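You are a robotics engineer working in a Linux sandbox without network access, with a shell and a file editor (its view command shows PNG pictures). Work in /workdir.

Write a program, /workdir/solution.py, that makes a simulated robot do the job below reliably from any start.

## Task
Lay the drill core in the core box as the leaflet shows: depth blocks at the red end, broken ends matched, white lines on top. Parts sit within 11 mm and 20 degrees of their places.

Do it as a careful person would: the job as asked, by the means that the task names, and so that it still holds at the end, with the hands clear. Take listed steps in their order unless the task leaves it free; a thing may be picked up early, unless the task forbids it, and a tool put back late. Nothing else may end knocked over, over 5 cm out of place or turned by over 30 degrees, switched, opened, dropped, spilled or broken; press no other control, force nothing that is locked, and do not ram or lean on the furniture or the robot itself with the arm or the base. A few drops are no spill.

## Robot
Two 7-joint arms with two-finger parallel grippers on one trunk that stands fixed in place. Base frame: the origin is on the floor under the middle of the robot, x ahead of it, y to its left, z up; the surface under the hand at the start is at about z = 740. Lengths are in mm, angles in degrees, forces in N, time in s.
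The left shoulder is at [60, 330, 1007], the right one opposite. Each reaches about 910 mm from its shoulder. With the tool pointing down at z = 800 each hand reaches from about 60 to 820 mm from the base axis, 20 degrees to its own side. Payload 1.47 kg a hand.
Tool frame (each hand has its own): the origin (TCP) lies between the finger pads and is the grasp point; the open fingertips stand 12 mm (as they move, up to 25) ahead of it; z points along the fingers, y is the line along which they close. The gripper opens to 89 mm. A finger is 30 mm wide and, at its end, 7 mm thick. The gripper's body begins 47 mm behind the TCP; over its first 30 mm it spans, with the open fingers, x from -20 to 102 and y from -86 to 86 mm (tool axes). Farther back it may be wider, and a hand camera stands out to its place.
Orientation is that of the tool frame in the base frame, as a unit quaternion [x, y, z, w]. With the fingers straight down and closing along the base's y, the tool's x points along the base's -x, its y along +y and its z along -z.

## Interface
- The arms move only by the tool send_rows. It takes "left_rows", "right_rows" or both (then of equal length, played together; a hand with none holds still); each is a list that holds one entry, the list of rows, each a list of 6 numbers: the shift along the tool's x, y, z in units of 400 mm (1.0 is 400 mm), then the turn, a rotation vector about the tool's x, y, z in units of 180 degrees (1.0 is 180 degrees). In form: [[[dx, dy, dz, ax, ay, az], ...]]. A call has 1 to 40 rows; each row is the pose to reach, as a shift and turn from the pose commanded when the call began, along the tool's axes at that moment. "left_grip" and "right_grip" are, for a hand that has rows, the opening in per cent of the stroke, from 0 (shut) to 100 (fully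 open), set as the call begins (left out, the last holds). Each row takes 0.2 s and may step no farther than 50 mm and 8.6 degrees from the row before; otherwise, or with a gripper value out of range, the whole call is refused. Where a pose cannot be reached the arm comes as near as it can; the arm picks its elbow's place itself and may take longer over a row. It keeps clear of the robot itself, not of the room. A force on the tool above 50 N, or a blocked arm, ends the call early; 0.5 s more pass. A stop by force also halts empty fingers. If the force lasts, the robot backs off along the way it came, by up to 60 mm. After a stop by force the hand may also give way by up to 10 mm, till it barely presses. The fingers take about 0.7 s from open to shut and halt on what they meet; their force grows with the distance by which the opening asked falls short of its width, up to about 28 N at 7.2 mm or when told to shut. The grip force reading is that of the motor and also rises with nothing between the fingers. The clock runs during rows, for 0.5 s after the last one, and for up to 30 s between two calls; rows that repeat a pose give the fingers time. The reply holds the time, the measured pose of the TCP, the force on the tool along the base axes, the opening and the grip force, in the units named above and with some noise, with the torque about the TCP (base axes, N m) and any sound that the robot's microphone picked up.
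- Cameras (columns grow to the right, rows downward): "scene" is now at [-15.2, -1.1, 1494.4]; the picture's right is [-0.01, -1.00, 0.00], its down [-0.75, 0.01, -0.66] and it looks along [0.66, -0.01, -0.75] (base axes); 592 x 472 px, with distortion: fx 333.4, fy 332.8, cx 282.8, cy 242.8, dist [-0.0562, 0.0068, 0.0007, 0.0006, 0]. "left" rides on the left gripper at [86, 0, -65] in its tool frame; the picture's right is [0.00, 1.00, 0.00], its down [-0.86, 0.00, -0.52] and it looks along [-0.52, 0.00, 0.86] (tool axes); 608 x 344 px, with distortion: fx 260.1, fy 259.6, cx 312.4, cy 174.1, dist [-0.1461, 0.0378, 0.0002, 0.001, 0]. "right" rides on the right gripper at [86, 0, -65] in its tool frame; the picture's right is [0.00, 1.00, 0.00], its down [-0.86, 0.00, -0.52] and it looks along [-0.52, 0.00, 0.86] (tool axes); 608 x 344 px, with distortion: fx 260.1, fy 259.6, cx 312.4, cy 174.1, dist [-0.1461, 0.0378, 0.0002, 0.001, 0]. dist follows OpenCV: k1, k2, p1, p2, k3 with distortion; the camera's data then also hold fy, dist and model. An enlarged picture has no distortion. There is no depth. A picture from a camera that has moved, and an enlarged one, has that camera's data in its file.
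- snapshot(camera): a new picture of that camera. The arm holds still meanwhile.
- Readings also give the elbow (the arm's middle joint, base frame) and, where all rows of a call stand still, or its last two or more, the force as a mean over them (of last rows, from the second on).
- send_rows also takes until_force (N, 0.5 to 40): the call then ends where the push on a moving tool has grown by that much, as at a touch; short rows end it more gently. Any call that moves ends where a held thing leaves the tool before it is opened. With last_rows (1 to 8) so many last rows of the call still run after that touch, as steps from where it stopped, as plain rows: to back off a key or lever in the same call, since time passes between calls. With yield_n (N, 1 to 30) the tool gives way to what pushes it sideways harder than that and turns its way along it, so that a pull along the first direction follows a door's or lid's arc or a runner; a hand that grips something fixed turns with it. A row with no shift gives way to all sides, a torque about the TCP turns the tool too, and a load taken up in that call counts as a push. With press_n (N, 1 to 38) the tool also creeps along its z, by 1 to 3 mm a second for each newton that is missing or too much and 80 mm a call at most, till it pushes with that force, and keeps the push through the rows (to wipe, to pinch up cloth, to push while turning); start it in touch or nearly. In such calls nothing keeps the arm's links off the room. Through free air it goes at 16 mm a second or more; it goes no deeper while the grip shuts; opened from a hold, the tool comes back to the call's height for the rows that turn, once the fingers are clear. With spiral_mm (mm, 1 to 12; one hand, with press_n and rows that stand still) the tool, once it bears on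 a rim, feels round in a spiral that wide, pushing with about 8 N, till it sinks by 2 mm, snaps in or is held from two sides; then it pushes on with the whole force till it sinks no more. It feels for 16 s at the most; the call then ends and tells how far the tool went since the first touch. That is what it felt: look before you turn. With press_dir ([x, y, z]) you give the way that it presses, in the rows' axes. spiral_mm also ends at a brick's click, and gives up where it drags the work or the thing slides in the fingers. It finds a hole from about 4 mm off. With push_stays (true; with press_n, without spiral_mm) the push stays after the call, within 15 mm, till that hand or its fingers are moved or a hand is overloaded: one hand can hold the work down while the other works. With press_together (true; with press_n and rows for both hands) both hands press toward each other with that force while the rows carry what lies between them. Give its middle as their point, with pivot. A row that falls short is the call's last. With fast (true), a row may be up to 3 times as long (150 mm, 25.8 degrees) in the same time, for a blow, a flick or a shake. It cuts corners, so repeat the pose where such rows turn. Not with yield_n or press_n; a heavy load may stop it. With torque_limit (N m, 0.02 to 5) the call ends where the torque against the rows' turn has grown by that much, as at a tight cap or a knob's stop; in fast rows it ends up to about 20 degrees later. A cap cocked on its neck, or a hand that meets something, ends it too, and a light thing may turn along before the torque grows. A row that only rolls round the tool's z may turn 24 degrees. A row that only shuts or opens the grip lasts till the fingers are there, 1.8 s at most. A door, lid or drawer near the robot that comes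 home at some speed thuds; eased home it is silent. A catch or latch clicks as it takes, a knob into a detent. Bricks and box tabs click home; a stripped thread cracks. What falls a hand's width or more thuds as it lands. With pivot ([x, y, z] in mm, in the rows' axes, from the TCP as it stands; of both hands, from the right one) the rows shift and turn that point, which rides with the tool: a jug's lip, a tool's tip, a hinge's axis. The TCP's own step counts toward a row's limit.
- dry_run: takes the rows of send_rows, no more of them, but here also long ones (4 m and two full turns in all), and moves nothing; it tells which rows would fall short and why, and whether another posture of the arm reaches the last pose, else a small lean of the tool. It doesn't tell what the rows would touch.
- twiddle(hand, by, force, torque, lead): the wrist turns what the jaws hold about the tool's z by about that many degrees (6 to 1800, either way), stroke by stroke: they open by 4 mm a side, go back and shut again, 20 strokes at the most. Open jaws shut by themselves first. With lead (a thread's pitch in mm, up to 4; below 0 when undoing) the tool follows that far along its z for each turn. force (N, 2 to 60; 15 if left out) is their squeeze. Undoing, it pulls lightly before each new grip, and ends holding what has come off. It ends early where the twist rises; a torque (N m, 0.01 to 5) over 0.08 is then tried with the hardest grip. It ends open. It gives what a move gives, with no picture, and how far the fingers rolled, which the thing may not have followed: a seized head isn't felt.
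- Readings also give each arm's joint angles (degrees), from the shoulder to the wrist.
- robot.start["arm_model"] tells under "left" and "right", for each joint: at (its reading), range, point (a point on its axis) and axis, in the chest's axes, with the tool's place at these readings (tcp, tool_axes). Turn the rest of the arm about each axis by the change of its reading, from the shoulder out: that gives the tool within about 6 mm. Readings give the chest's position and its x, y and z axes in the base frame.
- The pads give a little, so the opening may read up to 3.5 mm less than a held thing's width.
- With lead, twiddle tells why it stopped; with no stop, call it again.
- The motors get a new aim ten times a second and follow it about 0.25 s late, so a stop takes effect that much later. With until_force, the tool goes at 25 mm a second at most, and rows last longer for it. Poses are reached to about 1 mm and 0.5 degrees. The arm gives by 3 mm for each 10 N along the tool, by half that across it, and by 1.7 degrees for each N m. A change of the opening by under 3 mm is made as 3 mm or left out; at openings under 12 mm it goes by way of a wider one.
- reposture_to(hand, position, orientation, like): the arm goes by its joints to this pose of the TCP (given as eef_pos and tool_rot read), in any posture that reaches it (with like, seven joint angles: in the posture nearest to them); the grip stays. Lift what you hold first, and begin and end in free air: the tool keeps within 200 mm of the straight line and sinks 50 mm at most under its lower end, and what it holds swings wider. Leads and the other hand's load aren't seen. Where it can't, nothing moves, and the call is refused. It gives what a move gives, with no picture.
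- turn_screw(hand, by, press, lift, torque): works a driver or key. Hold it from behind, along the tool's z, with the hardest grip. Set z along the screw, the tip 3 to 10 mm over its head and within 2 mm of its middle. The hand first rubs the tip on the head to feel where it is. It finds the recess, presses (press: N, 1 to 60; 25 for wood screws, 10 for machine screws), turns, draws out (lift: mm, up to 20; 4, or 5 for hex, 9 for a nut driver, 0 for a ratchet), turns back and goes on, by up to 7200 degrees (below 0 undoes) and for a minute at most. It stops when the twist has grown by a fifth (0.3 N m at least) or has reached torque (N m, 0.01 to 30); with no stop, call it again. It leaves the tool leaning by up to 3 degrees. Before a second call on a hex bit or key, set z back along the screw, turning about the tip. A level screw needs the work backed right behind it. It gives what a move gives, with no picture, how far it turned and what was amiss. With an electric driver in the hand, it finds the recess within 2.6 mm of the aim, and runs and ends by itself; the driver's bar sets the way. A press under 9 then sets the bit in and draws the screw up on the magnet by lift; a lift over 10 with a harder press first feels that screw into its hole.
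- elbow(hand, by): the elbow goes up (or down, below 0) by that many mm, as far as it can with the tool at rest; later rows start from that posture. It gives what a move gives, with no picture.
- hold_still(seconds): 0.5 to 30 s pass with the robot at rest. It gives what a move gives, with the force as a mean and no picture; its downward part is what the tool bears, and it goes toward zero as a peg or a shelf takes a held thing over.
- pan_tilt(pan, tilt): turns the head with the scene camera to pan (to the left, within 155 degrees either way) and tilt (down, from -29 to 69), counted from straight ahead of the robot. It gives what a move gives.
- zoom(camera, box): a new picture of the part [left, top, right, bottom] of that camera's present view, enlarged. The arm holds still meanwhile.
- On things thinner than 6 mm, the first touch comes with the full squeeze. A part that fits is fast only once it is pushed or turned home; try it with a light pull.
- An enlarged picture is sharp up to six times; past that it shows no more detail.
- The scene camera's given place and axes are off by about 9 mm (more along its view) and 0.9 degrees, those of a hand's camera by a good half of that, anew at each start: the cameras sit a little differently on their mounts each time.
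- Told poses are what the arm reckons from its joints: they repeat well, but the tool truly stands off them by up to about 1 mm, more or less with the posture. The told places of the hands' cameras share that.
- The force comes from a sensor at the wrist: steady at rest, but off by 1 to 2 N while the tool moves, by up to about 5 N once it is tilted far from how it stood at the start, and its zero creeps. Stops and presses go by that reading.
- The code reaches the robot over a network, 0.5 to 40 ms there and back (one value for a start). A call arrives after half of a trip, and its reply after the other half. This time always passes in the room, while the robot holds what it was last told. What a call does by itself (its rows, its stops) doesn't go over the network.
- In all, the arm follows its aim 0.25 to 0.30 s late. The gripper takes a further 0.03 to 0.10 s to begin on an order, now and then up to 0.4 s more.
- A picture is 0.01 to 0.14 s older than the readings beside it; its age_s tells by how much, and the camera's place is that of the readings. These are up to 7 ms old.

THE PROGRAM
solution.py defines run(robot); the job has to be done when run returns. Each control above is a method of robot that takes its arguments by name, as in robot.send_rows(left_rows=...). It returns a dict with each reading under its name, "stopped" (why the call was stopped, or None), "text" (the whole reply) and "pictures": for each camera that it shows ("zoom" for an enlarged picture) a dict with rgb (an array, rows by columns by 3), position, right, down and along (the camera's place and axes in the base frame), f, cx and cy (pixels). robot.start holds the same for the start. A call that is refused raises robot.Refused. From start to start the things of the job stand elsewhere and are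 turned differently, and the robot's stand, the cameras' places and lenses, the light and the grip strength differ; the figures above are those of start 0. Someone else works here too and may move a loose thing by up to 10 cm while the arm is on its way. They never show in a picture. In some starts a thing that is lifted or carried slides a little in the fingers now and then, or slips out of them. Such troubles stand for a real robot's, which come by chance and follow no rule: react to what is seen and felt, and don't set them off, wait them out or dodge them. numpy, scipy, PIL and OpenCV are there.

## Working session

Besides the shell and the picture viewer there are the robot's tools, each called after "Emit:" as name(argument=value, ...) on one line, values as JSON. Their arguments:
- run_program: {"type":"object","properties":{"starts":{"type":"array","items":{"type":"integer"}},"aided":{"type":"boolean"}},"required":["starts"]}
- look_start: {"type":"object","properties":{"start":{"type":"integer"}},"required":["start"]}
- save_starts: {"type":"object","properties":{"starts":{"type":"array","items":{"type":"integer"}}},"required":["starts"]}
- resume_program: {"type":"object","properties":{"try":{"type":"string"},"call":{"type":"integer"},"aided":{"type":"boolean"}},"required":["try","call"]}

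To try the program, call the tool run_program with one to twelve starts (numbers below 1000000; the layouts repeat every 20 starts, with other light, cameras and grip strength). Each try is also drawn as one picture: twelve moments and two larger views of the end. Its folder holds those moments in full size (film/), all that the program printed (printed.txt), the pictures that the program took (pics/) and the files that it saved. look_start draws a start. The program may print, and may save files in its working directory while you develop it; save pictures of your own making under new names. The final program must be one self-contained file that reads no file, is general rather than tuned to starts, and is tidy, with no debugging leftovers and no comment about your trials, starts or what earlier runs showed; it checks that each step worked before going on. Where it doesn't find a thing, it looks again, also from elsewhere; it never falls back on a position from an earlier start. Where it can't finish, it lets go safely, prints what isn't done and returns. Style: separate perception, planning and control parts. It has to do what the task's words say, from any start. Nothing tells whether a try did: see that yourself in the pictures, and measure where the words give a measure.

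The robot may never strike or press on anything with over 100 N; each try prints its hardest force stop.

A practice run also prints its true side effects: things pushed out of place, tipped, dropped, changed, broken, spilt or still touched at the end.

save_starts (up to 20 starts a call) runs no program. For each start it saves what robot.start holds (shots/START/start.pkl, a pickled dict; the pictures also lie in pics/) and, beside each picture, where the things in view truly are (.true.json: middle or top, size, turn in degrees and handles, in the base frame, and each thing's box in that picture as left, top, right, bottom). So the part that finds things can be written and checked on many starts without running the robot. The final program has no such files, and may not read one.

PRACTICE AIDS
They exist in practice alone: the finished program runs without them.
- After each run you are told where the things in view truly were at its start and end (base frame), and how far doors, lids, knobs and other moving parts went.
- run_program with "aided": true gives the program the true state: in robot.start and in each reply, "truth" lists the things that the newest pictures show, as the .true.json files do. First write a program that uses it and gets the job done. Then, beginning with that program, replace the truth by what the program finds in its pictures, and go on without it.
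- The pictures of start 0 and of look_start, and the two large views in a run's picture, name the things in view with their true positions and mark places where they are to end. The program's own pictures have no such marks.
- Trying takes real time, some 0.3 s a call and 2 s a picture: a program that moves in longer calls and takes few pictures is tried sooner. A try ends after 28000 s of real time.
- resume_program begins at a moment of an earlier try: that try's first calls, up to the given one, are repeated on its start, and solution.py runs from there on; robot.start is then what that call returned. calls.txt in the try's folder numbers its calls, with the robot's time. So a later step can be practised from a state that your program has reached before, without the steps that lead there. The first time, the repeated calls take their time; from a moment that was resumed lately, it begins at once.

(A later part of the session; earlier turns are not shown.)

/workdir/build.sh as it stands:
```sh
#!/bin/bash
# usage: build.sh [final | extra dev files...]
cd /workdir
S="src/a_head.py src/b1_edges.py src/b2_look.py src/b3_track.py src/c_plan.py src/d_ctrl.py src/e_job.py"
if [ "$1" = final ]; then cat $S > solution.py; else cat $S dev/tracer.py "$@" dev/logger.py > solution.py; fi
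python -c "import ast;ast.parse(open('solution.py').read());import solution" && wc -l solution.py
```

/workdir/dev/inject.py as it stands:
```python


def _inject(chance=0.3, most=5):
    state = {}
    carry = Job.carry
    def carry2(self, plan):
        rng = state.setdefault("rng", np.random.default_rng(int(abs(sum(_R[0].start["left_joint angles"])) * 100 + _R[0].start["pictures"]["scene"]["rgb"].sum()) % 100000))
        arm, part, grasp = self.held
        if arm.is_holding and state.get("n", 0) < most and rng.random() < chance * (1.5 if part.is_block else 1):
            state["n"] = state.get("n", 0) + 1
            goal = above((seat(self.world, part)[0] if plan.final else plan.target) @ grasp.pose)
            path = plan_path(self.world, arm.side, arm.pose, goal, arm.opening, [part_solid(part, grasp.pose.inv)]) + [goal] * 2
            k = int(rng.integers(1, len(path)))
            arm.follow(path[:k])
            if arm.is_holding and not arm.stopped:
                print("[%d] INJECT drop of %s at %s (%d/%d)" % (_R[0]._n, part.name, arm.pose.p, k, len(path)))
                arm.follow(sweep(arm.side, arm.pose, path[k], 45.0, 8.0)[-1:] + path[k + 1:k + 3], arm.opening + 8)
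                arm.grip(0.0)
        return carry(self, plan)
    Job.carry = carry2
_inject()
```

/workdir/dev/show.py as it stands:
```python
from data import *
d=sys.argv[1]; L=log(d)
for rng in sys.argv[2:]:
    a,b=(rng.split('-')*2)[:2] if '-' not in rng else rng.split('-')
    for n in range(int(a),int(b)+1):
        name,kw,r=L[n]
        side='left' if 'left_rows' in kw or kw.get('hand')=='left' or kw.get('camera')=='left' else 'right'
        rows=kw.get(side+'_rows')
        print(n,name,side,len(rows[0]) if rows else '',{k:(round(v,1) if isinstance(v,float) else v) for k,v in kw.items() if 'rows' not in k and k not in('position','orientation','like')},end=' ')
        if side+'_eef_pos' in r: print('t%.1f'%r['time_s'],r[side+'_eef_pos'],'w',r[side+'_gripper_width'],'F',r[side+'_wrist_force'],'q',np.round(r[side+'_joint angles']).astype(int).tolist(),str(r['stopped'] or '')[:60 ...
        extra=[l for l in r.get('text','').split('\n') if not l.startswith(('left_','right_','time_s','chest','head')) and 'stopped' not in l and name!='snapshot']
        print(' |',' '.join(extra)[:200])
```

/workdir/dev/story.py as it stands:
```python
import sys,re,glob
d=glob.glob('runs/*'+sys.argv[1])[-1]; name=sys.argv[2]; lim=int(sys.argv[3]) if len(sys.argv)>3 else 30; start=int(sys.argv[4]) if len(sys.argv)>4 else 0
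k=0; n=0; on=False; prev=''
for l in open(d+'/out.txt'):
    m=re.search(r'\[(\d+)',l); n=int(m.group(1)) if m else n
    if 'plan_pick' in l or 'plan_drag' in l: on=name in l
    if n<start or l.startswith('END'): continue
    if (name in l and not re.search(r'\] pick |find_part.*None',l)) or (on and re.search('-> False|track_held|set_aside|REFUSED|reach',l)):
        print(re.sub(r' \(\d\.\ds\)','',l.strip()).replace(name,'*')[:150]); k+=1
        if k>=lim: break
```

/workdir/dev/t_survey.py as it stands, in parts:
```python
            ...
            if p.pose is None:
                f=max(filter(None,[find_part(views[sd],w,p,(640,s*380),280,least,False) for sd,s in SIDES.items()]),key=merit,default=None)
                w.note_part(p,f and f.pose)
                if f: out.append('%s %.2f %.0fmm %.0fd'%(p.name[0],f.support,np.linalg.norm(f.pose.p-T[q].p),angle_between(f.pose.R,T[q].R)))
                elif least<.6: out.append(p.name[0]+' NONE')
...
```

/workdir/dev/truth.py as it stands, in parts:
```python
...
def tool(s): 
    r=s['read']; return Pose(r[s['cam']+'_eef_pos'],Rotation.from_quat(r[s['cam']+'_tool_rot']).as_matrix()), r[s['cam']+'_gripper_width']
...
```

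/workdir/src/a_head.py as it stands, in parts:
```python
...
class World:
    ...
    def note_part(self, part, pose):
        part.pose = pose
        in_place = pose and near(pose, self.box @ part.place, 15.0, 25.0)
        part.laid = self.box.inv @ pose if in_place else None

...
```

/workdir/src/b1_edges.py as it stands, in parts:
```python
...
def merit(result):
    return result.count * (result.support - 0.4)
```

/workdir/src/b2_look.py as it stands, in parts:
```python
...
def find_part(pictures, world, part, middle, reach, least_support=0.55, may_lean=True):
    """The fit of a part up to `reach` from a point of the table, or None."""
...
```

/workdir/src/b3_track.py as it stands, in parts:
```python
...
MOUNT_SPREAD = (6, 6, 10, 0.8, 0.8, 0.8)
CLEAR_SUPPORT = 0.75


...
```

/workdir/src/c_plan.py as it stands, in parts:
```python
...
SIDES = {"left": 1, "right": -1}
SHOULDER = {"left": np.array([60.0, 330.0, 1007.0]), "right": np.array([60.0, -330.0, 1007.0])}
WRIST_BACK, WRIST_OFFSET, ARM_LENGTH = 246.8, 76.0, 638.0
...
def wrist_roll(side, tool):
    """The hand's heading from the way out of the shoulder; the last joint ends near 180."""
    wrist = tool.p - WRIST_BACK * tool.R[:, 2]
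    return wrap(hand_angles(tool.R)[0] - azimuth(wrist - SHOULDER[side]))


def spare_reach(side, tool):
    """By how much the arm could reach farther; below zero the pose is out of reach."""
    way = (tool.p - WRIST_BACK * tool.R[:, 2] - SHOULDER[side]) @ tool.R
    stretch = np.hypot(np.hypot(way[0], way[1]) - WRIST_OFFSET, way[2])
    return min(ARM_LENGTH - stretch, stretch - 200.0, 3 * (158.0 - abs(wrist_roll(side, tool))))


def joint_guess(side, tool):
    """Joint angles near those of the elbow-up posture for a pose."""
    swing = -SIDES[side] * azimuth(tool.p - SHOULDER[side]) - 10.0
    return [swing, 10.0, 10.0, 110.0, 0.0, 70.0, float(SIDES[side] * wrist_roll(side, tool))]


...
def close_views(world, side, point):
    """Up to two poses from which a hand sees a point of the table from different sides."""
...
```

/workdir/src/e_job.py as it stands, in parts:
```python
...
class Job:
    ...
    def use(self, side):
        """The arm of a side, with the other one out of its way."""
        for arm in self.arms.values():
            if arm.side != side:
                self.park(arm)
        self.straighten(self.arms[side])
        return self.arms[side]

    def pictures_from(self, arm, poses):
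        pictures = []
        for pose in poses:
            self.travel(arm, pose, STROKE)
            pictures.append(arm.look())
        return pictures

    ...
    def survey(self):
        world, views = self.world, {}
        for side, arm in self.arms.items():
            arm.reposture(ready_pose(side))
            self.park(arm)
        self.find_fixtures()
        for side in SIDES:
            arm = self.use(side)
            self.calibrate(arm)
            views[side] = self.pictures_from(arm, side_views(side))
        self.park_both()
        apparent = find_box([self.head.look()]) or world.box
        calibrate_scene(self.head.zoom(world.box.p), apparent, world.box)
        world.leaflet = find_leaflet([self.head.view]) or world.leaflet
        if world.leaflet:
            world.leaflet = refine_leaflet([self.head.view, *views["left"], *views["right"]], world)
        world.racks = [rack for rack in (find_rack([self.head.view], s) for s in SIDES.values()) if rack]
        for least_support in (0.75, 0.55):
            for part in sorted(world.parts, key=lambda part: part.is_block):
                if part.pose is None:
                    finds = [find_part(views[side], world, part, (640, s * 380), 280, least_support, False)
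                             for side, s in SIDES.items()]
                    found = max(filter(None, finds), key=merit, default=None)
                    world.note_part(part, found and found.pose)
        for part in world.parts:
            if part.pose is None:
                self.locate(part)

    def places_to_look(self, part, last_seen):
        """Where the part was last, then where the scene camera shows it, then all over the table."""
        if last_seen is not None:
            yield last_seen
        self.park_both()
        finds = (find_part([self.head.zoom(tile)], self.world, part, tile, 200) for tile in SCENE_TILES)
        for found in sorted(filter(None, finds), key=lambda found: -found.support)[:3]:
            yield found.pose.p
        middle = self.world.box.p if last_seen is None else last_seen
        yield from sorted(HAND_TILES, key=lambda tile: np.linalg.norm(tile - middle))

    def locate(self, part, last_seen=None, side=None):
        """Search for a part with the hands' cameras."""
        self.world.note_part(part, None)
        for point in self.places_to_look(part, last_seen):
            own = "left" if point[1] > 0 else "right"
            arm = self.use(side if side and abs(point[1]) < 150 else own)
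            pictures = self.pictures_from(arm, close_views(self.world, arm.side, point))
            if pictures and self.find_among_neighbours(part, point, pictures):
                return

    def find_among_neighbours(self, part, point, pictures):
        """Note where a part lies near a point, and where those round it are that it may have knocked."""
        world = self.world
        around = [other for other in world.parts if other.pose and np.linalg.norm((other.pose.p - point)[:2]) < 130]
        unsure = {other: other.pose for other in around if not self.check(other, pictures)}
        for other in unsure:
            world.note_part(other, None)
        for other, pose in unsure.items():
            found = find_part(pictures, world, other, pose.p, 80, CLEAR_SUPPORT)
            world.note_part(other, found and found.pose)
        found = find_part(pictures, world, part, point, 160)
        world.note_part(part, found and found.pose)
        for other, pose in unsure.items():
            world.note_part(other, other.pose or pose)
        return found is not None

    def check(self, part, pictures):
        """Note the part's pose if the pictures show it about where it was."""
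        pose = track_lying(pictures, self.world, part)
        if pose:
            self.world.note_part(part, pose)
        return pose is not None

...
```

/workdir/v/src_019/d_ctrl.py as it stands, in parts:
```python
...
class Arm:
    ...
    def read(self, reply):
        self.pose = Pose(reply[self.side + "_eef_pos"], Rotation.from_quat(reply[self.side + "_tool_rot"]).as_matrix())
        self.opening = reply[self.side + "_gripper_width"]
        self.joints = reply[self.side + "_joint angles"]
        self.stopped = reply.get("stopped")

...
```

```bash
cd /workdir && python - <<'EOF'
p='src/e_job.py'; s=open(p).read()
old=s[s.index('        for least_support in (0.75, 0.55):'):s.index('        for part in world.parts:\n            if part.pose is None:\n                self.locate(part)')]
new='''        for least_support in (CLEAR_SUPPORT, 0.0):
            for part in sorted(world.parts, key=lambda part: part.is_block):
                if part.pose is None:
                    finds = [find_part(views[side], world, part, (640, s * 380), 280, may_lean=False)
                             for side, s in SIDES.items()]
                    found = max(filter(None, finds), key=merit, default=None)
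                    world.note_part(part, found.pose if found and found.support > least_support else None)
'''
s=s.replace(old,new)
s=s.replace('''        for found in sorted(filter(None, finds), key=lambda found: -found.support)[:3]:
''','''        for found in sorted(filter(None, finds), key=merit, reverse=True)[:4]:
''')
old=s[s.index('    def locate(self'):s.index('    def check(self, part')]
new='''    def locate(self, part, last_seen=None, side=None):
        """Search for a part with the hands' cameras; a faint find counts only if there is no clear one."""
        self.world.note_part(part, None)
        faint = None
        for point in self.places_to_look(part, last_seen):
            own = "left" if point[1] > 0 else "right"
            arm = self.use(side if side and abs(point[1]) < 150 else own)
            pictures = self.pictures_from(arm, close_views(self.world, arm.side, point))
            found = self.find_among_neighbours(part, point, pictures) if pictures else None
            if found and merit(found) > CLEAR_MERIT:
                return self.world.note_part(part, found.pose)
            faint = faint or found
        self.world.note_part(part, faint and faint.pose)

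    def find_among_neighbours(self, part, point, pictures):
        """The fit of a part near a point; first note where those round it are, which it may have knocked."""
        world = self.world
        around = [other for other in world.parts if other.pose and np.linalg.norm((other.pose.p - point)[:2]) < 130]
        unsure = {other: other.pose for other in around if not self.check(other, pictures)}
        for other in unsure:
            world.note_part(other, None)
        for other, pose in unsure.items():
            found = find_part(pictures, world, other, pose.p, 80, CLEAR_SUPPORT)
            world.note_part(other, found and found.pose)
        found = find_part(pictures, world, part, point, 160)
        for other, pose in unsure.items():
            world.note_part(other, other.pose or pose)
        return found

'''
s=s.replace(old,new)
open(p,'w').write(s)
p='src/b3_track.py'; s=open(p).read()
s=s.replace("CLEAR_SUPPORT = 0.75\n","CLEAR_SUPPORT, CLEAR_MERIT = 0.75, 32.0\n")
open(p,'w').write(s)
s=open('dev/t_survey.py').read()
s=s.replace("280,least,False)","280,may_lean=False)").replace("                w.note_part(p,f and f.pose)\n","                f=f if f and f.support>least else None; w.note_part(p,f and f.pose)\n").replace("f.support,np.linalg","merit(f),np.linalg").replace("'%s %.2f %.0fmm","'%s %.0f %.0fmm")
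open('dev/t_survey.py','w').write(s)
EOF
(timeout 570 python dev/t_survey.py 0 > v/l0.txt 2>&1 & timeout 570 python dev/t_survey.py 1 > v/l1.txt 2>&1; wait); cat v/l0.txt v/l1.txt | sort -n | paste - -; python dev/show.py runs/021_start55 136-141 151-160 | cut -c1-175
```

```text
0 | y 75 2mm 1d | w 59 2mm 1d | b 46 1mm 1d	2 | y 81 1mm 1d | b 63 1mm 1d | w 38 2mm 1d
4 | y 52 1mm 3d | b 63 1mm 1d | w 34 1mm 1d	6 | y 56 2mm 0d | b 56 1mm 1d | w 56 1mm 1d
8 | y 79 2mm 1d | b 66 1mm 1d | w 64 3mm 1d	9 | y 83 2mm 0d | b 50 1mm 1d | w 58 3mm 0d
10 | y 57 1mm 1d | b 59 2mm 1d | w 39 2mm 0d	11 | y 82 2mm 1d | b 42 2mm 1d | w 37 1mm 1d
14 | y 77 3mm 1d | b 51 3mm 1d | w 57 3mm 0d	17 | y 73 2mm 1d | b 66 1mm 1d | w 56 2mm 1d
21 | y 58 1mm 0d | b 43 0mm 2d | w 59 2mm 0d	23 | y 54 3mm 1d | b 46 2mm 1d | w 46 3mm 1d
25 | y 73 2mm 1d | b 50 3mm 1d | w 62 1mm 2d	27 | b 68 2mm 1d | y 39 3mm 0d | w 23 3mm 3d
32 | y 75 2mm 1d | b 57 2mm 1d | w 38 3mm 1d	33 | y 70 2mm 2d | b 72 1mm 1d | w 36 3mm 1d
35 | y 79 2mm 1d | b 62 0mm 1d | w 35 3mm 1d	36 | y 64 2mm 2d | b 74 1mm 1d | w 48 2mm 2d
38 | y 75 1mm 1d | b 50 2mm 1d | w 57 1mm 1d	39 | y 59 2mm 0d | b 77 1mm 1d | w 45 1mm 1d
44 | y 65 1mm 1d | b 61 2mm 1d | w 58 1mm 1d	46 | y 65 1mm 1d | b 57 2mm 1d | w 56 1mm 1d
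48 | y 75 1mm 1d | b 62 1mm 1d | w 50 2mm 1d	50 | y 61 1mm 1d | b 57 2mm 1d | w 38 1mm 2d
51 | y 84 3mm 0d | b 48 3mm 1d | w 42 3mm 1d	52 | y 71 2mm 1d | b 70 1mm 1d | w 38 2mm 3d
53 | y 77 1mm 1d | b 64 1mm 1d | w 48 1mm 1d	54 | y 76 2mm 1d | b 56 4mm 1d | w 59 2mm 1d
55 | y 77 1mm 1d | b 69 1mm 1d | w 45 2mm 0d	56 | y 71 1mm 1d | b 69 1mm 1d | w 62 1mm 1d
57 | y 57 2mm 1d | b 69 1mm 1d | w 50 2mm 1d	58 | y 74 2mm 1d | b 57 2mm 1d | w 54 1mm 1d
59 | y 64 2mm 1d | b 78 1mm 1d | w 48 2mm 1d	60 | y 72 2mm 1d | b 64 1mm 1d | w 62 3mm 2d
62 | y 85 2mm 1d | b 61 2mm 1d | w 40 2mm 0d	
136 send_rows right 13 {'right_grip': 100.0} t279.0 [400.0, 26.8, 897.7] w 88.8 F [0.0, 0.1, -0.4] q [43, 24, 13, 96, -20, 82, 152]  | right joints allow a turn about the tool
137 snapshot right  {'camera': 'right'}  | 
138 send_rows right 14 {'right_grip': 100.0} t281.8 [339.0, 66.3, 859.0] w 88.8 F [0.0, 0.1, -0.4] q [64, 38, 14, 93, -48, 97, 147]  | right hand out of reach, approached as f
139 snapshot right  {'camera': 'right'}  | 
140 send_rows right 29 {'right_grip': 64.0} t290.1 [330.4, -25.8, 848.6] w 56.8 F [-0.4, 0.4, -0.4] q [133, -22, -90, 139, -14, 44, -51]  | right joints allow a turn about the
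141 send_rows right 9 {'right_grip': 64.0} t292.4 [329.7, -43.2, 847.1] w 56.8 F [-0.1, 0.0, -0.7] q [143, -22, -94, 134, -25, 56, -69]  | right joints allow a turn about the 
151 send_rows right 18 {'right_grip': 100.0} t316.0 [377.5, 48.4, 897.5] w 88.8 F [0.1, 0.2, -0.3] q [22, 32, 43, 93, -31, 89, 164]  | right joints allow a turn about the tool
152 snapshot right  {'camera': 'right'}  | 
153 send_rows right 14 {'right_grip': 100.0} t318.6 [325.7, 82.0, 865.7] w 88.8 F [0.2, 0.2, -0.3] q [47, 46, 39, 86, -54, 108, 155]  | right hand out of reach, approached as 
154 snapshot right  {'camera': 'right'}  | 
155 send_rows right 39 {} t320.5 [325.3, 81.9, 865.6] w 88.8 F [0.2, 0.3, -0.3] q [46, 44, 40, 88, -54, 106, 154]  | right hand out of reach, approached as far as the arm can:
156 send_rows right 4 {} t321.2 [325.2, 81.9, 865.5] w 88.8 F [0.3, 0.4, -0.3] q [46, 44, 40, 88, -54, 106, 154]  | right hand out of reach, approached as far as the arm can: 
157 send_rows right 23 {} t326.4 [441.7, -609.0, 900.1] w 88.8 F [0.1, 0.1, -0.3] q [19, 9, -57, 122, 10, 53, -44]  | right joints allow a turn about the tool's z of: [250.0, 
158 zoom right  {'camera': 'scene', 'box': [223, 187, 345, 277]}  | 4.83 times; it has an f, cx and cy of its own
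159 send_rows left 20 {'left_grip': 64.0} t331.6 [343.4, 41.4, 845.8] w 56.8 F [0.4, -0.1, 0.4] q [0, -8, 47, 148, 6, 30, -82]  | left joints allow a turn about the tool's z o
160 snapshot left  {'camera': 'left'}  | 
```

```bash
cd /workdir && python - <<'EOF'
p='src/c_plan.py'; s=open(p).read()
old=s[s.index('def spare_reach'):s.index('def joint_guess')]
new='''def spare_reach(side, tool):
    """By how much the arm could reach farther; below zero the pose is out of reach, or too near the other arm."""
    wrist = tool.p - WRIST_BACK * tool.R[:, 2]
    way = (wrist - SHOULDER[side]) @ tool.R
    stretch = np.hypot(np.hypot(way[0], way[1]) - WRIST_OFFSET, way[2])
    return min(ARM_LENGTH - stretch, stretch - 200.0, 3 * (158.0 - abs(wrist_roll(side, tool))),
               np.linalg.norm(wrist - SHOULDER[side] * (1, -1, 1)) - 290.0)


'''
s=s.replace(old,new); open(p,'w').write(s)
EOF
python dev/story.py 021_start55 "cream-brown piece" 45 | cut -c1-140 | head -48; python dev/show.py runs/021_start55 126-135 | cut -c1-150
```

```text
[35] find_part * -> F(<[589.5 294.4 764.7] y-68 t1> 0.96 224)
[97] plan_pick * -> T(37 left [-88.  28.  -0.] w35/57 a0 final)
[100] track_lying * -> <[590.  295.1 763.7] y-68 t0>
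[104 t217] set_aside
[105 t218] locate * [589.4 294.8 829.1] left
[109] find_part * -> F(<[589.1 294.4 764.8] y-68 t0> 0.93 239)
[111] plan_pick * -> T(0 left [-43.   0.  -0.] w35/57 a0 <[400.    0.  757.4] y-43 t0>)
[113] track_lying * -> <[589.5 294.6 763.7] y-68 t0>
[119] track_held [-0.  -0.4  0.6] [0. 0. 0.]
[124] track_lying * -> <[399.8   0.1 757.6] y-43 t0>
[124] plan_pick * -> T(2 right [92.  0.  0.] w35/57 a0 final)
[129] track_lying * -> <[400.3   1.2 757.6] y-43 t0>
-> False
[134 t270] locate * [400.3   1.2 757.6] right
[138] right hand out of reach, approached as far as the arm can: row 11 (row 11: the arm would meet the other arm; short by 5.0 mm and 3.0 d
[139] find_part * -> F(<[319.9 -52.5 756.7] y-45 t68> 0.92 213)
[139] plan_pick * -> T(40 right [ 47.   0. -30.] w35/57 a0 <[400.    0.  757.4] y-133 t30>)
[142] track_lying * -> <[320.2 -52.2 757.7] y-45 t68>
[147 t303] set_aside
[148 t305] locate * [376.5  22.8 816.4] right
[153] right hand out of reach, approached as far as the arm can: row 10 (row 10: the arm would meet the other arm; short by 9.0 mm and 6.0 d
[154] find_part * -> F(<[354.2  35.3 756.4] y-124 t68> 0.82 250)
[155] right hand out of reach, approached as far as the arm can: row 2 (row 2: the arm would meet the other arm; short by 0.0 mm and 6.0 deg
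[156] right hand out of reach, approached as far as the arm can: row 1 (row 1: the arm would meet the other arm; short by 10.0 mm and 0.0 de
[158] plan_pick * -> T(39 left [-43.   0. -30.] w35/57 a0 <[400.    0.  757.4] y-43 t30>)
[160] track_lying * -> <[354.1  33.7 757.5] y-125 t68>
[166] track_held [-0.5 -0.4  0.4] [ 0. -0. -0.]
[171] track_lying * -> <[401.3   0.4 757.6] y-43 t30>
[171] plan_pick * -> T(66 right [-88.   0.  -0.] w35/57 a0 final)
[176] track_lying * -> <[402.9   0.8 757.5] y-43 t23>
[181 t373] set_aside
[182 t374] locate * [ 668.5 -119.2  836.7] right
[187] find_part * -> F(<[ 616.9 -103.7  768.9] y-86 t23> 0.88 245)
[189] plan_pick * -> T(22 right [ 47.    0.  -23.1] w35/57 a0 <[400.    0.  757.4] y47 t0>)
[191] track_lying * -> <[ 617.4 -103.5  769.4] y-86 t30>
[197] track_held [-0.7  0.2  0.4] [-7.8  0.1 -0.2]
[197] plan_release * right -> T(0 right [ 47.2  -0.  -15.3] w35/57 a0 <[400.    0.  757.4] y47 t0>)
[199] track_held [-0.   0.3 -0.2] [-0.  0. -0.]
[204] track_lying * -> <[400.5   0.4 757.4] y47 t0>
[204] plan_pick * -> T(13 right [-88.  10.  -0.] w35/57 a0 final)
[206] track_lying * -> <[400.6   0.1 757.5] y47 t0>
[212] track_held [ 0.5 -0.3  0.5] [-0. -0. -0.]
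[218] track_lying * -> <[ 679.9 -124.6  769.6] y-88 t0>
[310] track_lying * -> <[ 680.8 -123.6  769.4] y-89 t0>
[386] track_lying * -> <[ 680.3 -123.5  769.4] y-89 t0>
126 reposture_to left  {'hand': 'left'} t255.8 [519.9, 420.3, 979.9] w 42.9 F [0.0, -0.4, 0.2] q [-39, 0, 28, 115, 0, 65, -11]  | 
127 send_rows left 9 {} t258.1 [441.0, 610.4, 900.2] w 42.9 F [0.2, -0.4, 0.3] q [-50, 5, 14, 123, -1, 52, -35]  | left joints allow a turn about the 
128 send_rows right 21 {'right_grip': 64.0} t262.9 [400.1, 0.7, 845.4] w 56.8 F [0.0, 0.2, -0.5] q [17, 12, 28, 126, -8, 44, -87]  | right joints allo
129 snapshot right  {'camera': 'right'}  | 
130 send_rows right 3 {} t264.1 [399.9, 0.9, 811.9] w 56.8 F [0.1, 0.1, -0.6] q [18, 16, 26, 127, -11, 39, -86]  | right joints allow a turn about the
131 send_rows right 8 {'until_force': 5.0} t266.2 [400.4, 1.5, 778.6] w 56.8 F [0.1, 0.2, -0.5] q [20, 21, 24, 127, -15, 35, -82]  | right joints allo
132 send_rows right 1 {'right_grip': 0.0} t267.4 [400.5, 1.5, 778.7] w 0.0 F [0.1, 0.2, -0.6] q [20, 21, 24, 127, -15, 35, -82]  | right joints allow 
133 send_rows right 1 {'right_grip': 64.0} t268.5 [400.4, 1.5, 778.7] w 57.3 F [0.1, 0.3, -0.5] q [20, 21, 24, 127, -15, 35, -82]  | right joints allo
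134 send_rows right 6 {} t270.3 [399.9, 1.1, 846.1] w 57.3 F [0.0, 0.1, -0.7] q [17, 12, 28, 126, -8, 44, -87]  | right joints allow a turn about the 
135 send_rows right 25 {'right_grip': 100.0} t275.9 [400.9, 18.9, 883.7] w 88.8 F [0.1, 0.2, -0.6] q [34, 8, 18, 124, -27, 48, 97]  | right joints all
```

```bash
cd /workdir && ./build.sh dev/inject.py && rm -rf v/src_022 && cp -r src v/src_022
```

```text
1913 solution.py
```

Emit:
run_program(starts=[57,73,75,67,63,61,69,64], aided=true)

```text
start 57: the program ran to its end; ended at 1372 s after 644 calls; force stops 0; side effects: none; picture: runs/022_start57/film.png
truly, at the start (base frame, mm): core box middle [605.0, -8.0, 765.0], turned -89.0 degrees; yellow depth block middle [836.0, 269.0, 763.0], turned -88.0 degrees; core piece middle [538.0, -419.0, 764.0], turned -90.0 degrees; core piece middle [468.0, 403.0, 764.0], turned 88.0 degrees; core piece middle [607.0, -294.0, 764.0], turned -90.0 degrees; core piece middle [534.0, 284.0, 764.0], turned -92.0 degrees; blue depth block middle [791.0, -296.0, 763.0], turned -102.0 degrees; core piece middle [467.0, -287.0, 764.0], turned 90.0 degrees; core piece middle [464.0, 284.0, 764.0], turned -92.0 degrees; core piece middle [608.0, -416.0, 764.0], turned -90.0 degrees; core piece middle [604.0, 273.0, 764.0], turned 88.0 degrees; white depth block middle [781.0, 330.0, 763.0], turned -73.0 degrees; core piece middle [608.0, 397.0, 764.0], turned -92.0 degrees; core piece middle [537.0, -294.0, 764.0], turned -90.0 degrees; core piece middle [538.0, 401.0, 764.0], turned 88.0 degrees; core piece middle [468.0, -411.0, 764.0], turned -90.0 degrees
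truly, at the end (base frame, mm): core box middle [605.0, -8.0, 765.0], turned -89.0 degrees; yellow depth block middle [665.0, 146.0, 775.0], turned -90.0 degrees; core piece middle [665.0, 96.0, 770.0], turned -89.0 degrees; core piece middle [667.0, 25.0, 770.0], turned -89.0 degrees; core piece middle [667.0, -60.0, 770.0], turned -89.0 degrees; core piece middle [668.0, -125.0, 770.0], turned -89.0 degrees; blue depth block middle [603.0, 145.0, 775.0], turned -89.0 degrees; core piece middle [604.0, 86.0, 770.0], turned -89.0 degrees; core piece middle [605.0, 22.0, 770.0], turned -89.0 degrees; core piece middle [605.0, -58.0, 770.0], turned -89.0 degrees; core piece middle [606.0, -135.0, 770.0], turned -89.0 degrees; white depth block middle [542.0, 144.0, 775.0], turned -89.0 degrees; core piece middle [542.0, 92.0, 770.0], turned -89.0 degrees; core piece middle [543.0, 18.0, 770.0], turned -89.0 degrees; core piece middle [543.0, -50.0, 770.0], turned -89.0 degrees; core piece middle [544.0, -123.0, 770.0], turned -89.0 degrees
The core is laid.

start 73: the program ran to its end; ended at 800 s after 402 calls; force stops 0; side effects: none; picture: runs/022_start73/film.png
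truly, at the start (base frame, mm): core box middle [634.0, -10.0, 765.0], turned -93.0 degrees; yellow depth block middle [794.0, 282.0, 763.0], turned -56.0 degrees; core piece middle [483.0, -426.0, 764.0], turned -115.0 degrees; core piece middle [453.0, 399.0, 764.0], turned 102.0 degrees; core piece middle [599.0, -342.0, 764.0], turned -115.0 degrees; core piece middle [545.0, 300.0, 764.0], turned -78.0 degrees; blue depth block middle [698.0, -341.0, 763.0], turned -72.0 degrees; core piece middle [475.0, -277.0, 764.0], turned 65.0 degrees; core piece middle [477.0, 282.0, 764.0], turned -78.0 degrees; core piece middle [548.0, -453.0, 764.0], turned -115.0 degrees; core piece middle [616.0, 305.0, 764.0], turned 102.0 degrees; white depth block middle [758.0, 358.0, 763.0], turned -109.0 degrees; core piece middle [590.0, 427.0, 764.0], turned -78.0 degrees; core piece middle [536.0, -313.0, 764.0], turned -115.0 degrees; core piece middle [521.0, 414.0, 764.0], turned 102.0 degrees; core piece middle [423.0, -390.0, 764.0], turned -115.0 degrees
truly, at the end (base frame, mm): core box middle [634.0, -10.0, 765.0], turned -93.0 degrees; yellow depth block middle [705.0, 139.0, 775.0], turned -93.0 degrees; core piece middle [703.0, 91.0, 770.0], turned -93.0 degrees; core piece middle [699.0, 21.0, 770.0], turned -94.0 degrees; core piece middle [694.0, -66.0, 770.0], turned -94.0 degrees; core piece middle [690.0, -132.0, 770.0], turned -93.0 degrees; blue depth block middle [643.0, 143.0, 775.0], turned -93.0 degrees; core piece middle [641.0, 83.0, 770.0], turned -93.0 degrees; core piece middle [636.0, 20.0, 770.0], turned -93.0 degrees; core piece middle [632.0, -60.0, 770.0], turned -93.0 degrees; core piece middle [627.0, -136.0, 770.0], turned -94.0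 degrees; white depth block middle [581.0, 146.0, 775.0], turned -93.0 degrees; core piece middle [579.0, 96.0, 770.0], turned -93.0 degrees; core piece middle [574.0, 20.0, 770.0], turned -94.0 degrees; core piece middle [571.0, -46.0, 770.0], turned -93.0 degrees; core piece middle [567.0, -119.0, 770.0], turned -93.0 degrees
The core is laid.

start 75: the program ran to its end; ended at 1052 s after 508 calls; force stops 0; side effects: none; picture: runs/022_start75/film.png
truly, at the start (base frame, mm): core box middle [612.0, -1.0, 765.0], turned -88.0 degrees; yellow depth block middle [742.0, 236.0, 763.0], turned -91.0 degrees; core piece middle [496.0, -415.0, 764.0], turned -119.0 degrees; core piece middle [479.0, 382.0, 764.0], turned 113.0 degrees; core piece middle [617.0, -341.0, 764.0], turned -119.0 degrees; core piece middle [588.0, 301.0, 764.0], turned -67.0 degrees; blue depth block middle [762.0, -269.0, 763.0], turned -122.0 degrees; core piece middle [499.0, -266.0, 764.0], turned 61.0 degrees; core piece middle [524.0, 271.0, 764.0], turned -67.0 degrees; core piece middle [558.0, -447.0, 764.0], turned -119.0 degrees; core piece middle [656.0, 319.0, 764.0], turned 113.0 degrees; white depth block middle [793.0, 352.0, 763.0], turned -90.0 degrees; core piece middle [608.0, 434.0, 764.0], turned -67.0 degrees; core piece middle [557.0, -306.0, 764.0], turned -119.0 degrees; core piece middle [543.0, 409.0, 764.0], turned 113.0 degrees; core piece middle [439.0, -374.0, 764.0], turned -119.0 degrees
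truly, at the end (base frame, mm): core box middle [612.0, -1.0, 765.0], turned -88.0 degrees; yellow depth block middle [670.0, 154.0, 775.0], turned -87.0 degrees; core piece middle [671.0, 104.0, 770.0], turned -88.0 degrees; core piece middle [673.0, 34.0, 770.0], turned -88.0 degrees; core piece middle [675.0, -52.0, 770.0], turned -88.0 degrees; core piece middle [679.0, -118.0, 770.0], turned -88.0 degrees; blue depth block middle [607.0, 152.0, 775.0], turned -88.0 degrees; core piece middle [609.0, 93.0, 770.0], turned -88.0 degrees; core piece middle [611.0, 29.0, 770.0], turned -88.0 degrees; core piece middle [614.0, -50.0, 770.0], turned -89.0 degrees; core piece middle [617.0, -127.0, 770.0], turned -89.0 degrees; white depth block middle [545.0, 148.0, 775.0], turned -88.0 degrees; core piece middle [547.0, 98.0, 770.0], turned -88.0 degrees; core piece middle [550.0, 24.0, 770.0], turned -88.0 degrees; core piece middle [552.0, -42.0, 770.0], turned -88.0 degrees; core piece middle [554.0, -117.0, 770.0], turned -88.0 degrees
The core is laid.

start 67: the program ran to its end; ended at 950 s after 445 calls; force stops 0; side effects: none; picture: runs/022_start67/film.png
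truly, at the start (base frame, mm): core box middle [630.0, 25.0, 765.0], turned -100.0 degrees; yellow depth block middle [744.0, 272.0, 763.0], turned -86.0 degrees; core piece middle [583.0, -440.0, 764.0], turned -102.0 degrees; core piece middle [505.0, 441.0, 764.0], turned 84.0 degrees; core piece middle [678.0, -334.0, 764.0], turned -102.0 degrees; core piece middle [562.0, 318.0, 764.0], turned -96.0 degrees; blue depth block middle [763.0, -320.0, 763.0], turned -75.0 degrees; core piece middle [543.0, -296.0, 764.0], turned 78.0 degrees; core piece middle [492.0, 323.0, 764.0], turned -96.0 degrees; core piece middle [652.0, -453.0, 764.0], turned -102.0 degrees; core piece middle [630.0, 301.0, 764.0], turned 84.0 degrees; white depth block middle [773.0, 349.0, 763.0], turned -87.0 degrees; core piece middle [644.0, 425.0, 764.0], turned -96.0 degrees; core piece middle [610.0, -318.0, 764.0], turned -102.0 degrees; core piece middle [575.0, 434.0, 764.0], turned 84.0 degrees; core piece middle [516.0, -417.0, 764.0], turned -102.0 degrees
truly, at the end (base frame, mm): core box middle [630.0, 25.0, 765.0], turned -100.0 degrees; yellow depth block middle [717.0, 164.0, 775.0], turned -100.0 degrees; core piece middle [709.0, 116.0, 770.0], turned -100.0 degrees; core piece middle [696.0, 47.0, 770.0], turned -100.0 degrees; core piece middle [682.0, -37.0, 770.0], turned -100.0 degrees; core piece middle [671.0, -103.0, 770.0], turned -99.0 degrees; blue depth block middle [656.0, 175.0, 775.0], turned -99.0 degrees; core piece middle [645.0, 117.0, 770.0], turned -100.0 degrees; core piece middle [636.0, 55.0, 770.0], turned -100.0 degrees; core piece middle [621.0, -24.0, 770.0], turned -100.0 degrees; core piece middle [608.0, -100.0, 770.0], turned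 -100.0 degrees; white depth block middle [595.0, 185.0, 775.0], turned -100.0 degrees; core piece middle [587.0, 136.0, 770.0], turned -101.0 degrees; core piece middle [575.0, 62.0, 770.0], turned -100.0 degrees; core piece middle [562.0, -4.0, 770.0], turned -100.0 degrees; core piece middle [550.0, -76.0, 770.0], turned -100.0 degrees
The core is laid.

start 63: the program ran to its end; ended at 917 s after 452 calls; force stops 0; side effects: none; picture: runs/022_start63/film.png
truly, at the start (base frame, mm): core box middle [617.0, -10.0, 765.0], turned -90.0 degrees; yellow depth block middle [704.0, 298.0, 763.0], turned -65.0 degrees; core piece middle [504.0, -408.0, 764.0], turned -99.0 degrees; core piece middle [407.0, 390.0, 764.0], turned 103.0 degrees; core piece middle [592.0, -295.0, 764.0], turned -99.0 degrees; core piece middle [500.0, 292.0, 764.0], turned -77.0 degrees; blue depth block middle [716.0, -286.0, 763.0], turned -71.0 degrees; core piece middle [455.0, -266.0, 764.0], turned 81.0 degrees; core piece middle [433.0, 274.0, 764.0], turned -77.0 degrees; core piece middle [574.0, -415.0, 764.0], turned -99.0 degrees; core piece middle [571.0, 298.0, 764.0], turned 103.0 degrees; white depth block middle [738.0, 362.0, 763.0], turned -84.0 degrees; core piece middle [544.0, 420.0, 764.0], turned -77.0 degrees; core piece middle [523.0, -284.0, 764.0], turned -99.0 degrees; core piece middle [475.0, 406.0, 764.0], turned 103.0 degrees; core piece middle [436.0, -389.0, 764.0], turned -99.0 degrees
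truly, at the end (base frame, mm): core box middle [617.0, -10.0, 765.0], turned -90.0 degrees; yellow depth block middle [679.0, 143.0, 775.0], turned -90.0 degrees; core piece middle [679.0, 94.0, 770.0], turned -90.0 degrees; core piece middle [679.0, 23.0, 770.0], turned -90.0 degrees; core piece middle [679.0, -63.0, 770.0], turned -90.0 degrees; core piece middle [681.0, -130.0, 770.0], turned -90.0 degrees; blue depth block middle [617.0, 143.0, 775.0], turned -89.0 degrees; core piece middle [617.0, 85.0, 770.0], turned -89.0 degrees; core piece middle [617.0, 21.0, 770.0], turned -90.0 degrees; core piece middle [618.0, -59.0, 770.0], turned -89.0 degrees; core piece middle [617.0, -135.0, 770.0], turned -90.0 degrees; white depth block middle [554.0, 141.0, 775.0], turned -90.0 degrees; core piece middle [555.0, 91.0, 770.0], turned -90.0 degrees; core piece middle [556.0, 16.0, 770.0], turned -90.0 degrees; core piece middle [556.0, -50.0, 770.0], turned -90.0 degrees; core piece middle [556.0, -123.0, 770.0], turned -90.0 degrees
The core is laid.

start 61: the program ran to its end; ended at 876 s after 435 calls; force stops 0; side effects: none; picture: runs/022_start61/film.png
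truly, at the start (base frame, mm): core box middle [665.0, 2.0, 765.0], turned -89.0 degrees; yellow depth block middle [720.0, 279.0, 763.0], turned -84.0 degrees; core piece middle [522.0, -415.0, 764.0], turned -102.0 degrees; core piece middle [474.0, 440.0, 764.0], turned 82.0 degrees; core piece middle [616.0, -307.0, 764.0], turned -102.0 degrees; core piece middle [526.0, 314.0, 764.0], turned -98.0 degrees; blue depth block middle [795.0, -312.0, 763.0], turned -87.0 degrees; core piece middle [480.0, -271.0, 764.0], turned 78.0 degrees; core piece middle [456.0, 321.0, 764.0], turned -98.0 degrees; core piece middle [591.0, -427.0, 764.0], turned -102.0 degrees; core piece middle [594.0, 295.0, 764.0], turned 82.0 degrees; white depth block middle [787.0, 331.0, 763.0], turned -63.0 degrees; core piece middle [612.0, 418.0, 764.0], turned -98.0 degrees; core piece middle [547.0, -292.0, 764.0], turned -102.0 degrees; core piece middle [543.0, 430.0, 764.0], turned 82.0 degrees; core piece middle [455.0, -392.0, 764.0], turned -102.0 degrees
truly, at the end (base frame, mm): core box middle [665.0, 2.0, 765.0], turned -89.0 degrees; yellow depth block middle [724.0, 155.0, 775.0], turned -89.0 degrees; core piece middle [726.0, 107.0, 770.0], turned -88.0 degrees; core piece middle [727.0, 36.0, 770.0], turned -88.0 degrees; core piece middle [728.0, -50.0, 770.0], turned -88.0 degrees; core piece middle [730.0, -117.0, 770.0], turned -89.0 degrees; blue depth block middle [663.0, 155.0, 775.0], turned -89.0 degrees; core piece middle [664.0, 96.0, 770.0], turned -91.0 degrees; core piece middle [664.0, 33.0, 770.0], turned -89.0 degrees; core piece middle [666.0, -47.0, 770.0], turned -89.0 degrees; core piece middle [667.0, -123.0, 770.0], turned -89.0 degrees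; white depth block middle [601.0, 153.0, 775.0], turned -89.0 degrees; core piece middle [602.0, 104.0, 770.0], turned -89.0 degrees; core piece middle [603.0, 29.0, 770.0], turned -90.0 degrees; core piece middle [604.0, -38.0, 770.0], turned -88.0 degrees; core piece middle [606.0, -111.0, 770.0], turned -90.0 degrees
The core is laid.

start 69: the program ran to its end; ended at 1283 s after 608 calls; force stops 0; side effects: none; picture: runs/022_start69/film.png
truly, at the start (base frame, mm): core box middle [629.0, -5.0, 765.0], turned -100.0 degrees; yellow depth block middle [828.0, 270.0, 763.0], turned -71.0 degrees; core piece middle [564.0, -417.0, 764.0], turned -89.0 degrees; core piece middle [467.0, 410.0, 764.0], turned 110.0 degrees; core piece middle [632.0, -291.0, 764.0], turned -89.0 degrees; core piece middle [573.0, 325.0, 764.0], turned -70.0 degrees; blue depth block middle [717.0, -252.0, 763.0], turned -63.0 degrees; core piece middle [492.0, -285.0, 764.0], turned 91.0 degrees; core piece middle [508.0, 298.0, 764.0], turned -70.0 degrees; core piece middle [634.0, -413.0, 764.0], turned -89.0 degrees; core piece middle [642.0, 341.0, 764.0], turned 110.0 degrees; white depth block middle [750.0, 326.0, 763.0], turned -60.0 degrees; core piece middle [598.0, 458.0, 764.0], turned -70.0 degrees; core piece middle [562.0, -292.0, 764.0], turned -89.0 degrees; core piece middle [532.0, 435.0, 764.0], turned 110.0 degrees; core piece middle [494.0, -410.0, 764.0], turned -89.0 degrees
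truly, at the end (base frame, mm): core box middle [629.0, -5.0, 765.0], turned -100.0 degrees; yellow depth block middle [718.0, 133.0, 775.0], turned -99.0 degrees; core piece middle [710.0, 86.0, 770.0], turned -99.0 degrees; core piece middle [696.0, 15.0, 770.0], turned -100.0 degrees; core piece middle [680.0, -72.0, 770.0], turned -100.0 degrees; core piece middle [669.0, -135.0, 770.0], turned -101.0 degrees; blue depth block middle [657.0, 146.0, 775.0], turned -100.0 degrees; core piece middle [647.0, 88.0, 770.0], turned -101.0 degrees; core piece middle [636.0, 27.0, 770.0], turned -100.0 degrees; core piece middle [622.0, -54.0, 770.0], turned -101.0 degrees; core piece middle [607.0, -129.0, 770.0], turned -100.0 degrees; white depth block middle [596.0, 156.0, 775.0], turned -98.0 degrees; core piece middle [588.0, 107.0, 770.0], turned -99.0 degrees; core piece middle [573.0, 30.0, 770.0], turned -100.0 degrees; core piece middle [561.0, -36.0, 770.0], turned -100.0 degrees; core piece middle [549.0, -106.0, 770.0], turned -100.0 degrees
The core is laid.

start 64: the program ran to its end; ended at 809 s after 408 calls; force stops 0; side effects: none; picture: runs/022_start64/film.png
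truly, at the start (base frame, mm): core box middle [607.0, 8.0, 765.0], turned -89.0 degrees; yellow depth block middle [719.0, 255.0, 763.0], turned -59.0 degrees; core piece middle [562.0, -433.0, 764.0], turned -99.0 degrees; core piece middle [461.0, 391.0, 764.0], turned 105.0 degrees; core piece middle [652.0, -322.0, 764.0], turned -99.0 degrees; core piece middle [559.0, 297.0, 764.0], turned -75.0 degrees; blue depth block middle [805.0, -235.0, 763.0], turned -76.0 degrees; core piece middle [515.0, -291.0, 764.0], turned 81.0 degrees; core piece middle [492.0, 276.0, 764.0], turned -75.0 degrees; core piece middle [632.0, -442.0, 764.0], turned -99.0 degrees; core piece middle [629.0, 307.0, 764.0], turned 105.0 degrees; white depth block middle [819.0, 294.0, 763.0], turned -112.0 degrees; core piece middle [596.0, 427.0, 764.0], turned -75.0 degrees; core piece middle [583.0, -310.0, 764.0], turned -99.0 degrees; core piece middle [528.0, 410.0, 764.0], turned 105.0 degrees; core piece middle [495.0, -414.0, 764.0], turned -99.0 degrees
truly, at the end (base frame, mm): core box middle [607.0, 8.0, 765.0], turned -89.0 degrees; yellow depth block middle [665.0, 160.0, 775.0], turned -89.0 degrees; core piece middle [667.0, 112.0, 770.0], turned -89.0 degrees; core piece middle [667.0, 42.0, 770.0], turned -89.0 degrees; core piece middle [670.0, -43.0, 770.0], turned -89.0 degrees; core piece middle [670.0, -110.0, 770.0], turned -89.0 degrees; blue depth block middle [604.0, 160.0, 775.0], turned -89.0 degrees; core piece middle [605.0, 102.0, 770.0], turned -89.0 degrees; core piece middle [605.0, 38.0, 770.0], turned -89.0 degrees; core piece middle [608.0, -41.0, 770.0], turned -89.0 degrees; core piece middle [608.0, -119.0, 770.0], turned -89.0 degrees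; white depth block middle [541.0, 159.0, 775.0], turned -89.0 degrees; core piece middle [543.0, 109.0, 770.0], turned -89.0 degrees; core piece middle [544.0, 34.0, 770.0], turned -89.0 degrees; core piece middle [545.0, -33.0, 770.0], turned -89.0 degrees; core piece middle [548.0, -108.0, 770.0], turned -89.0 degrees
The core is laid.
```

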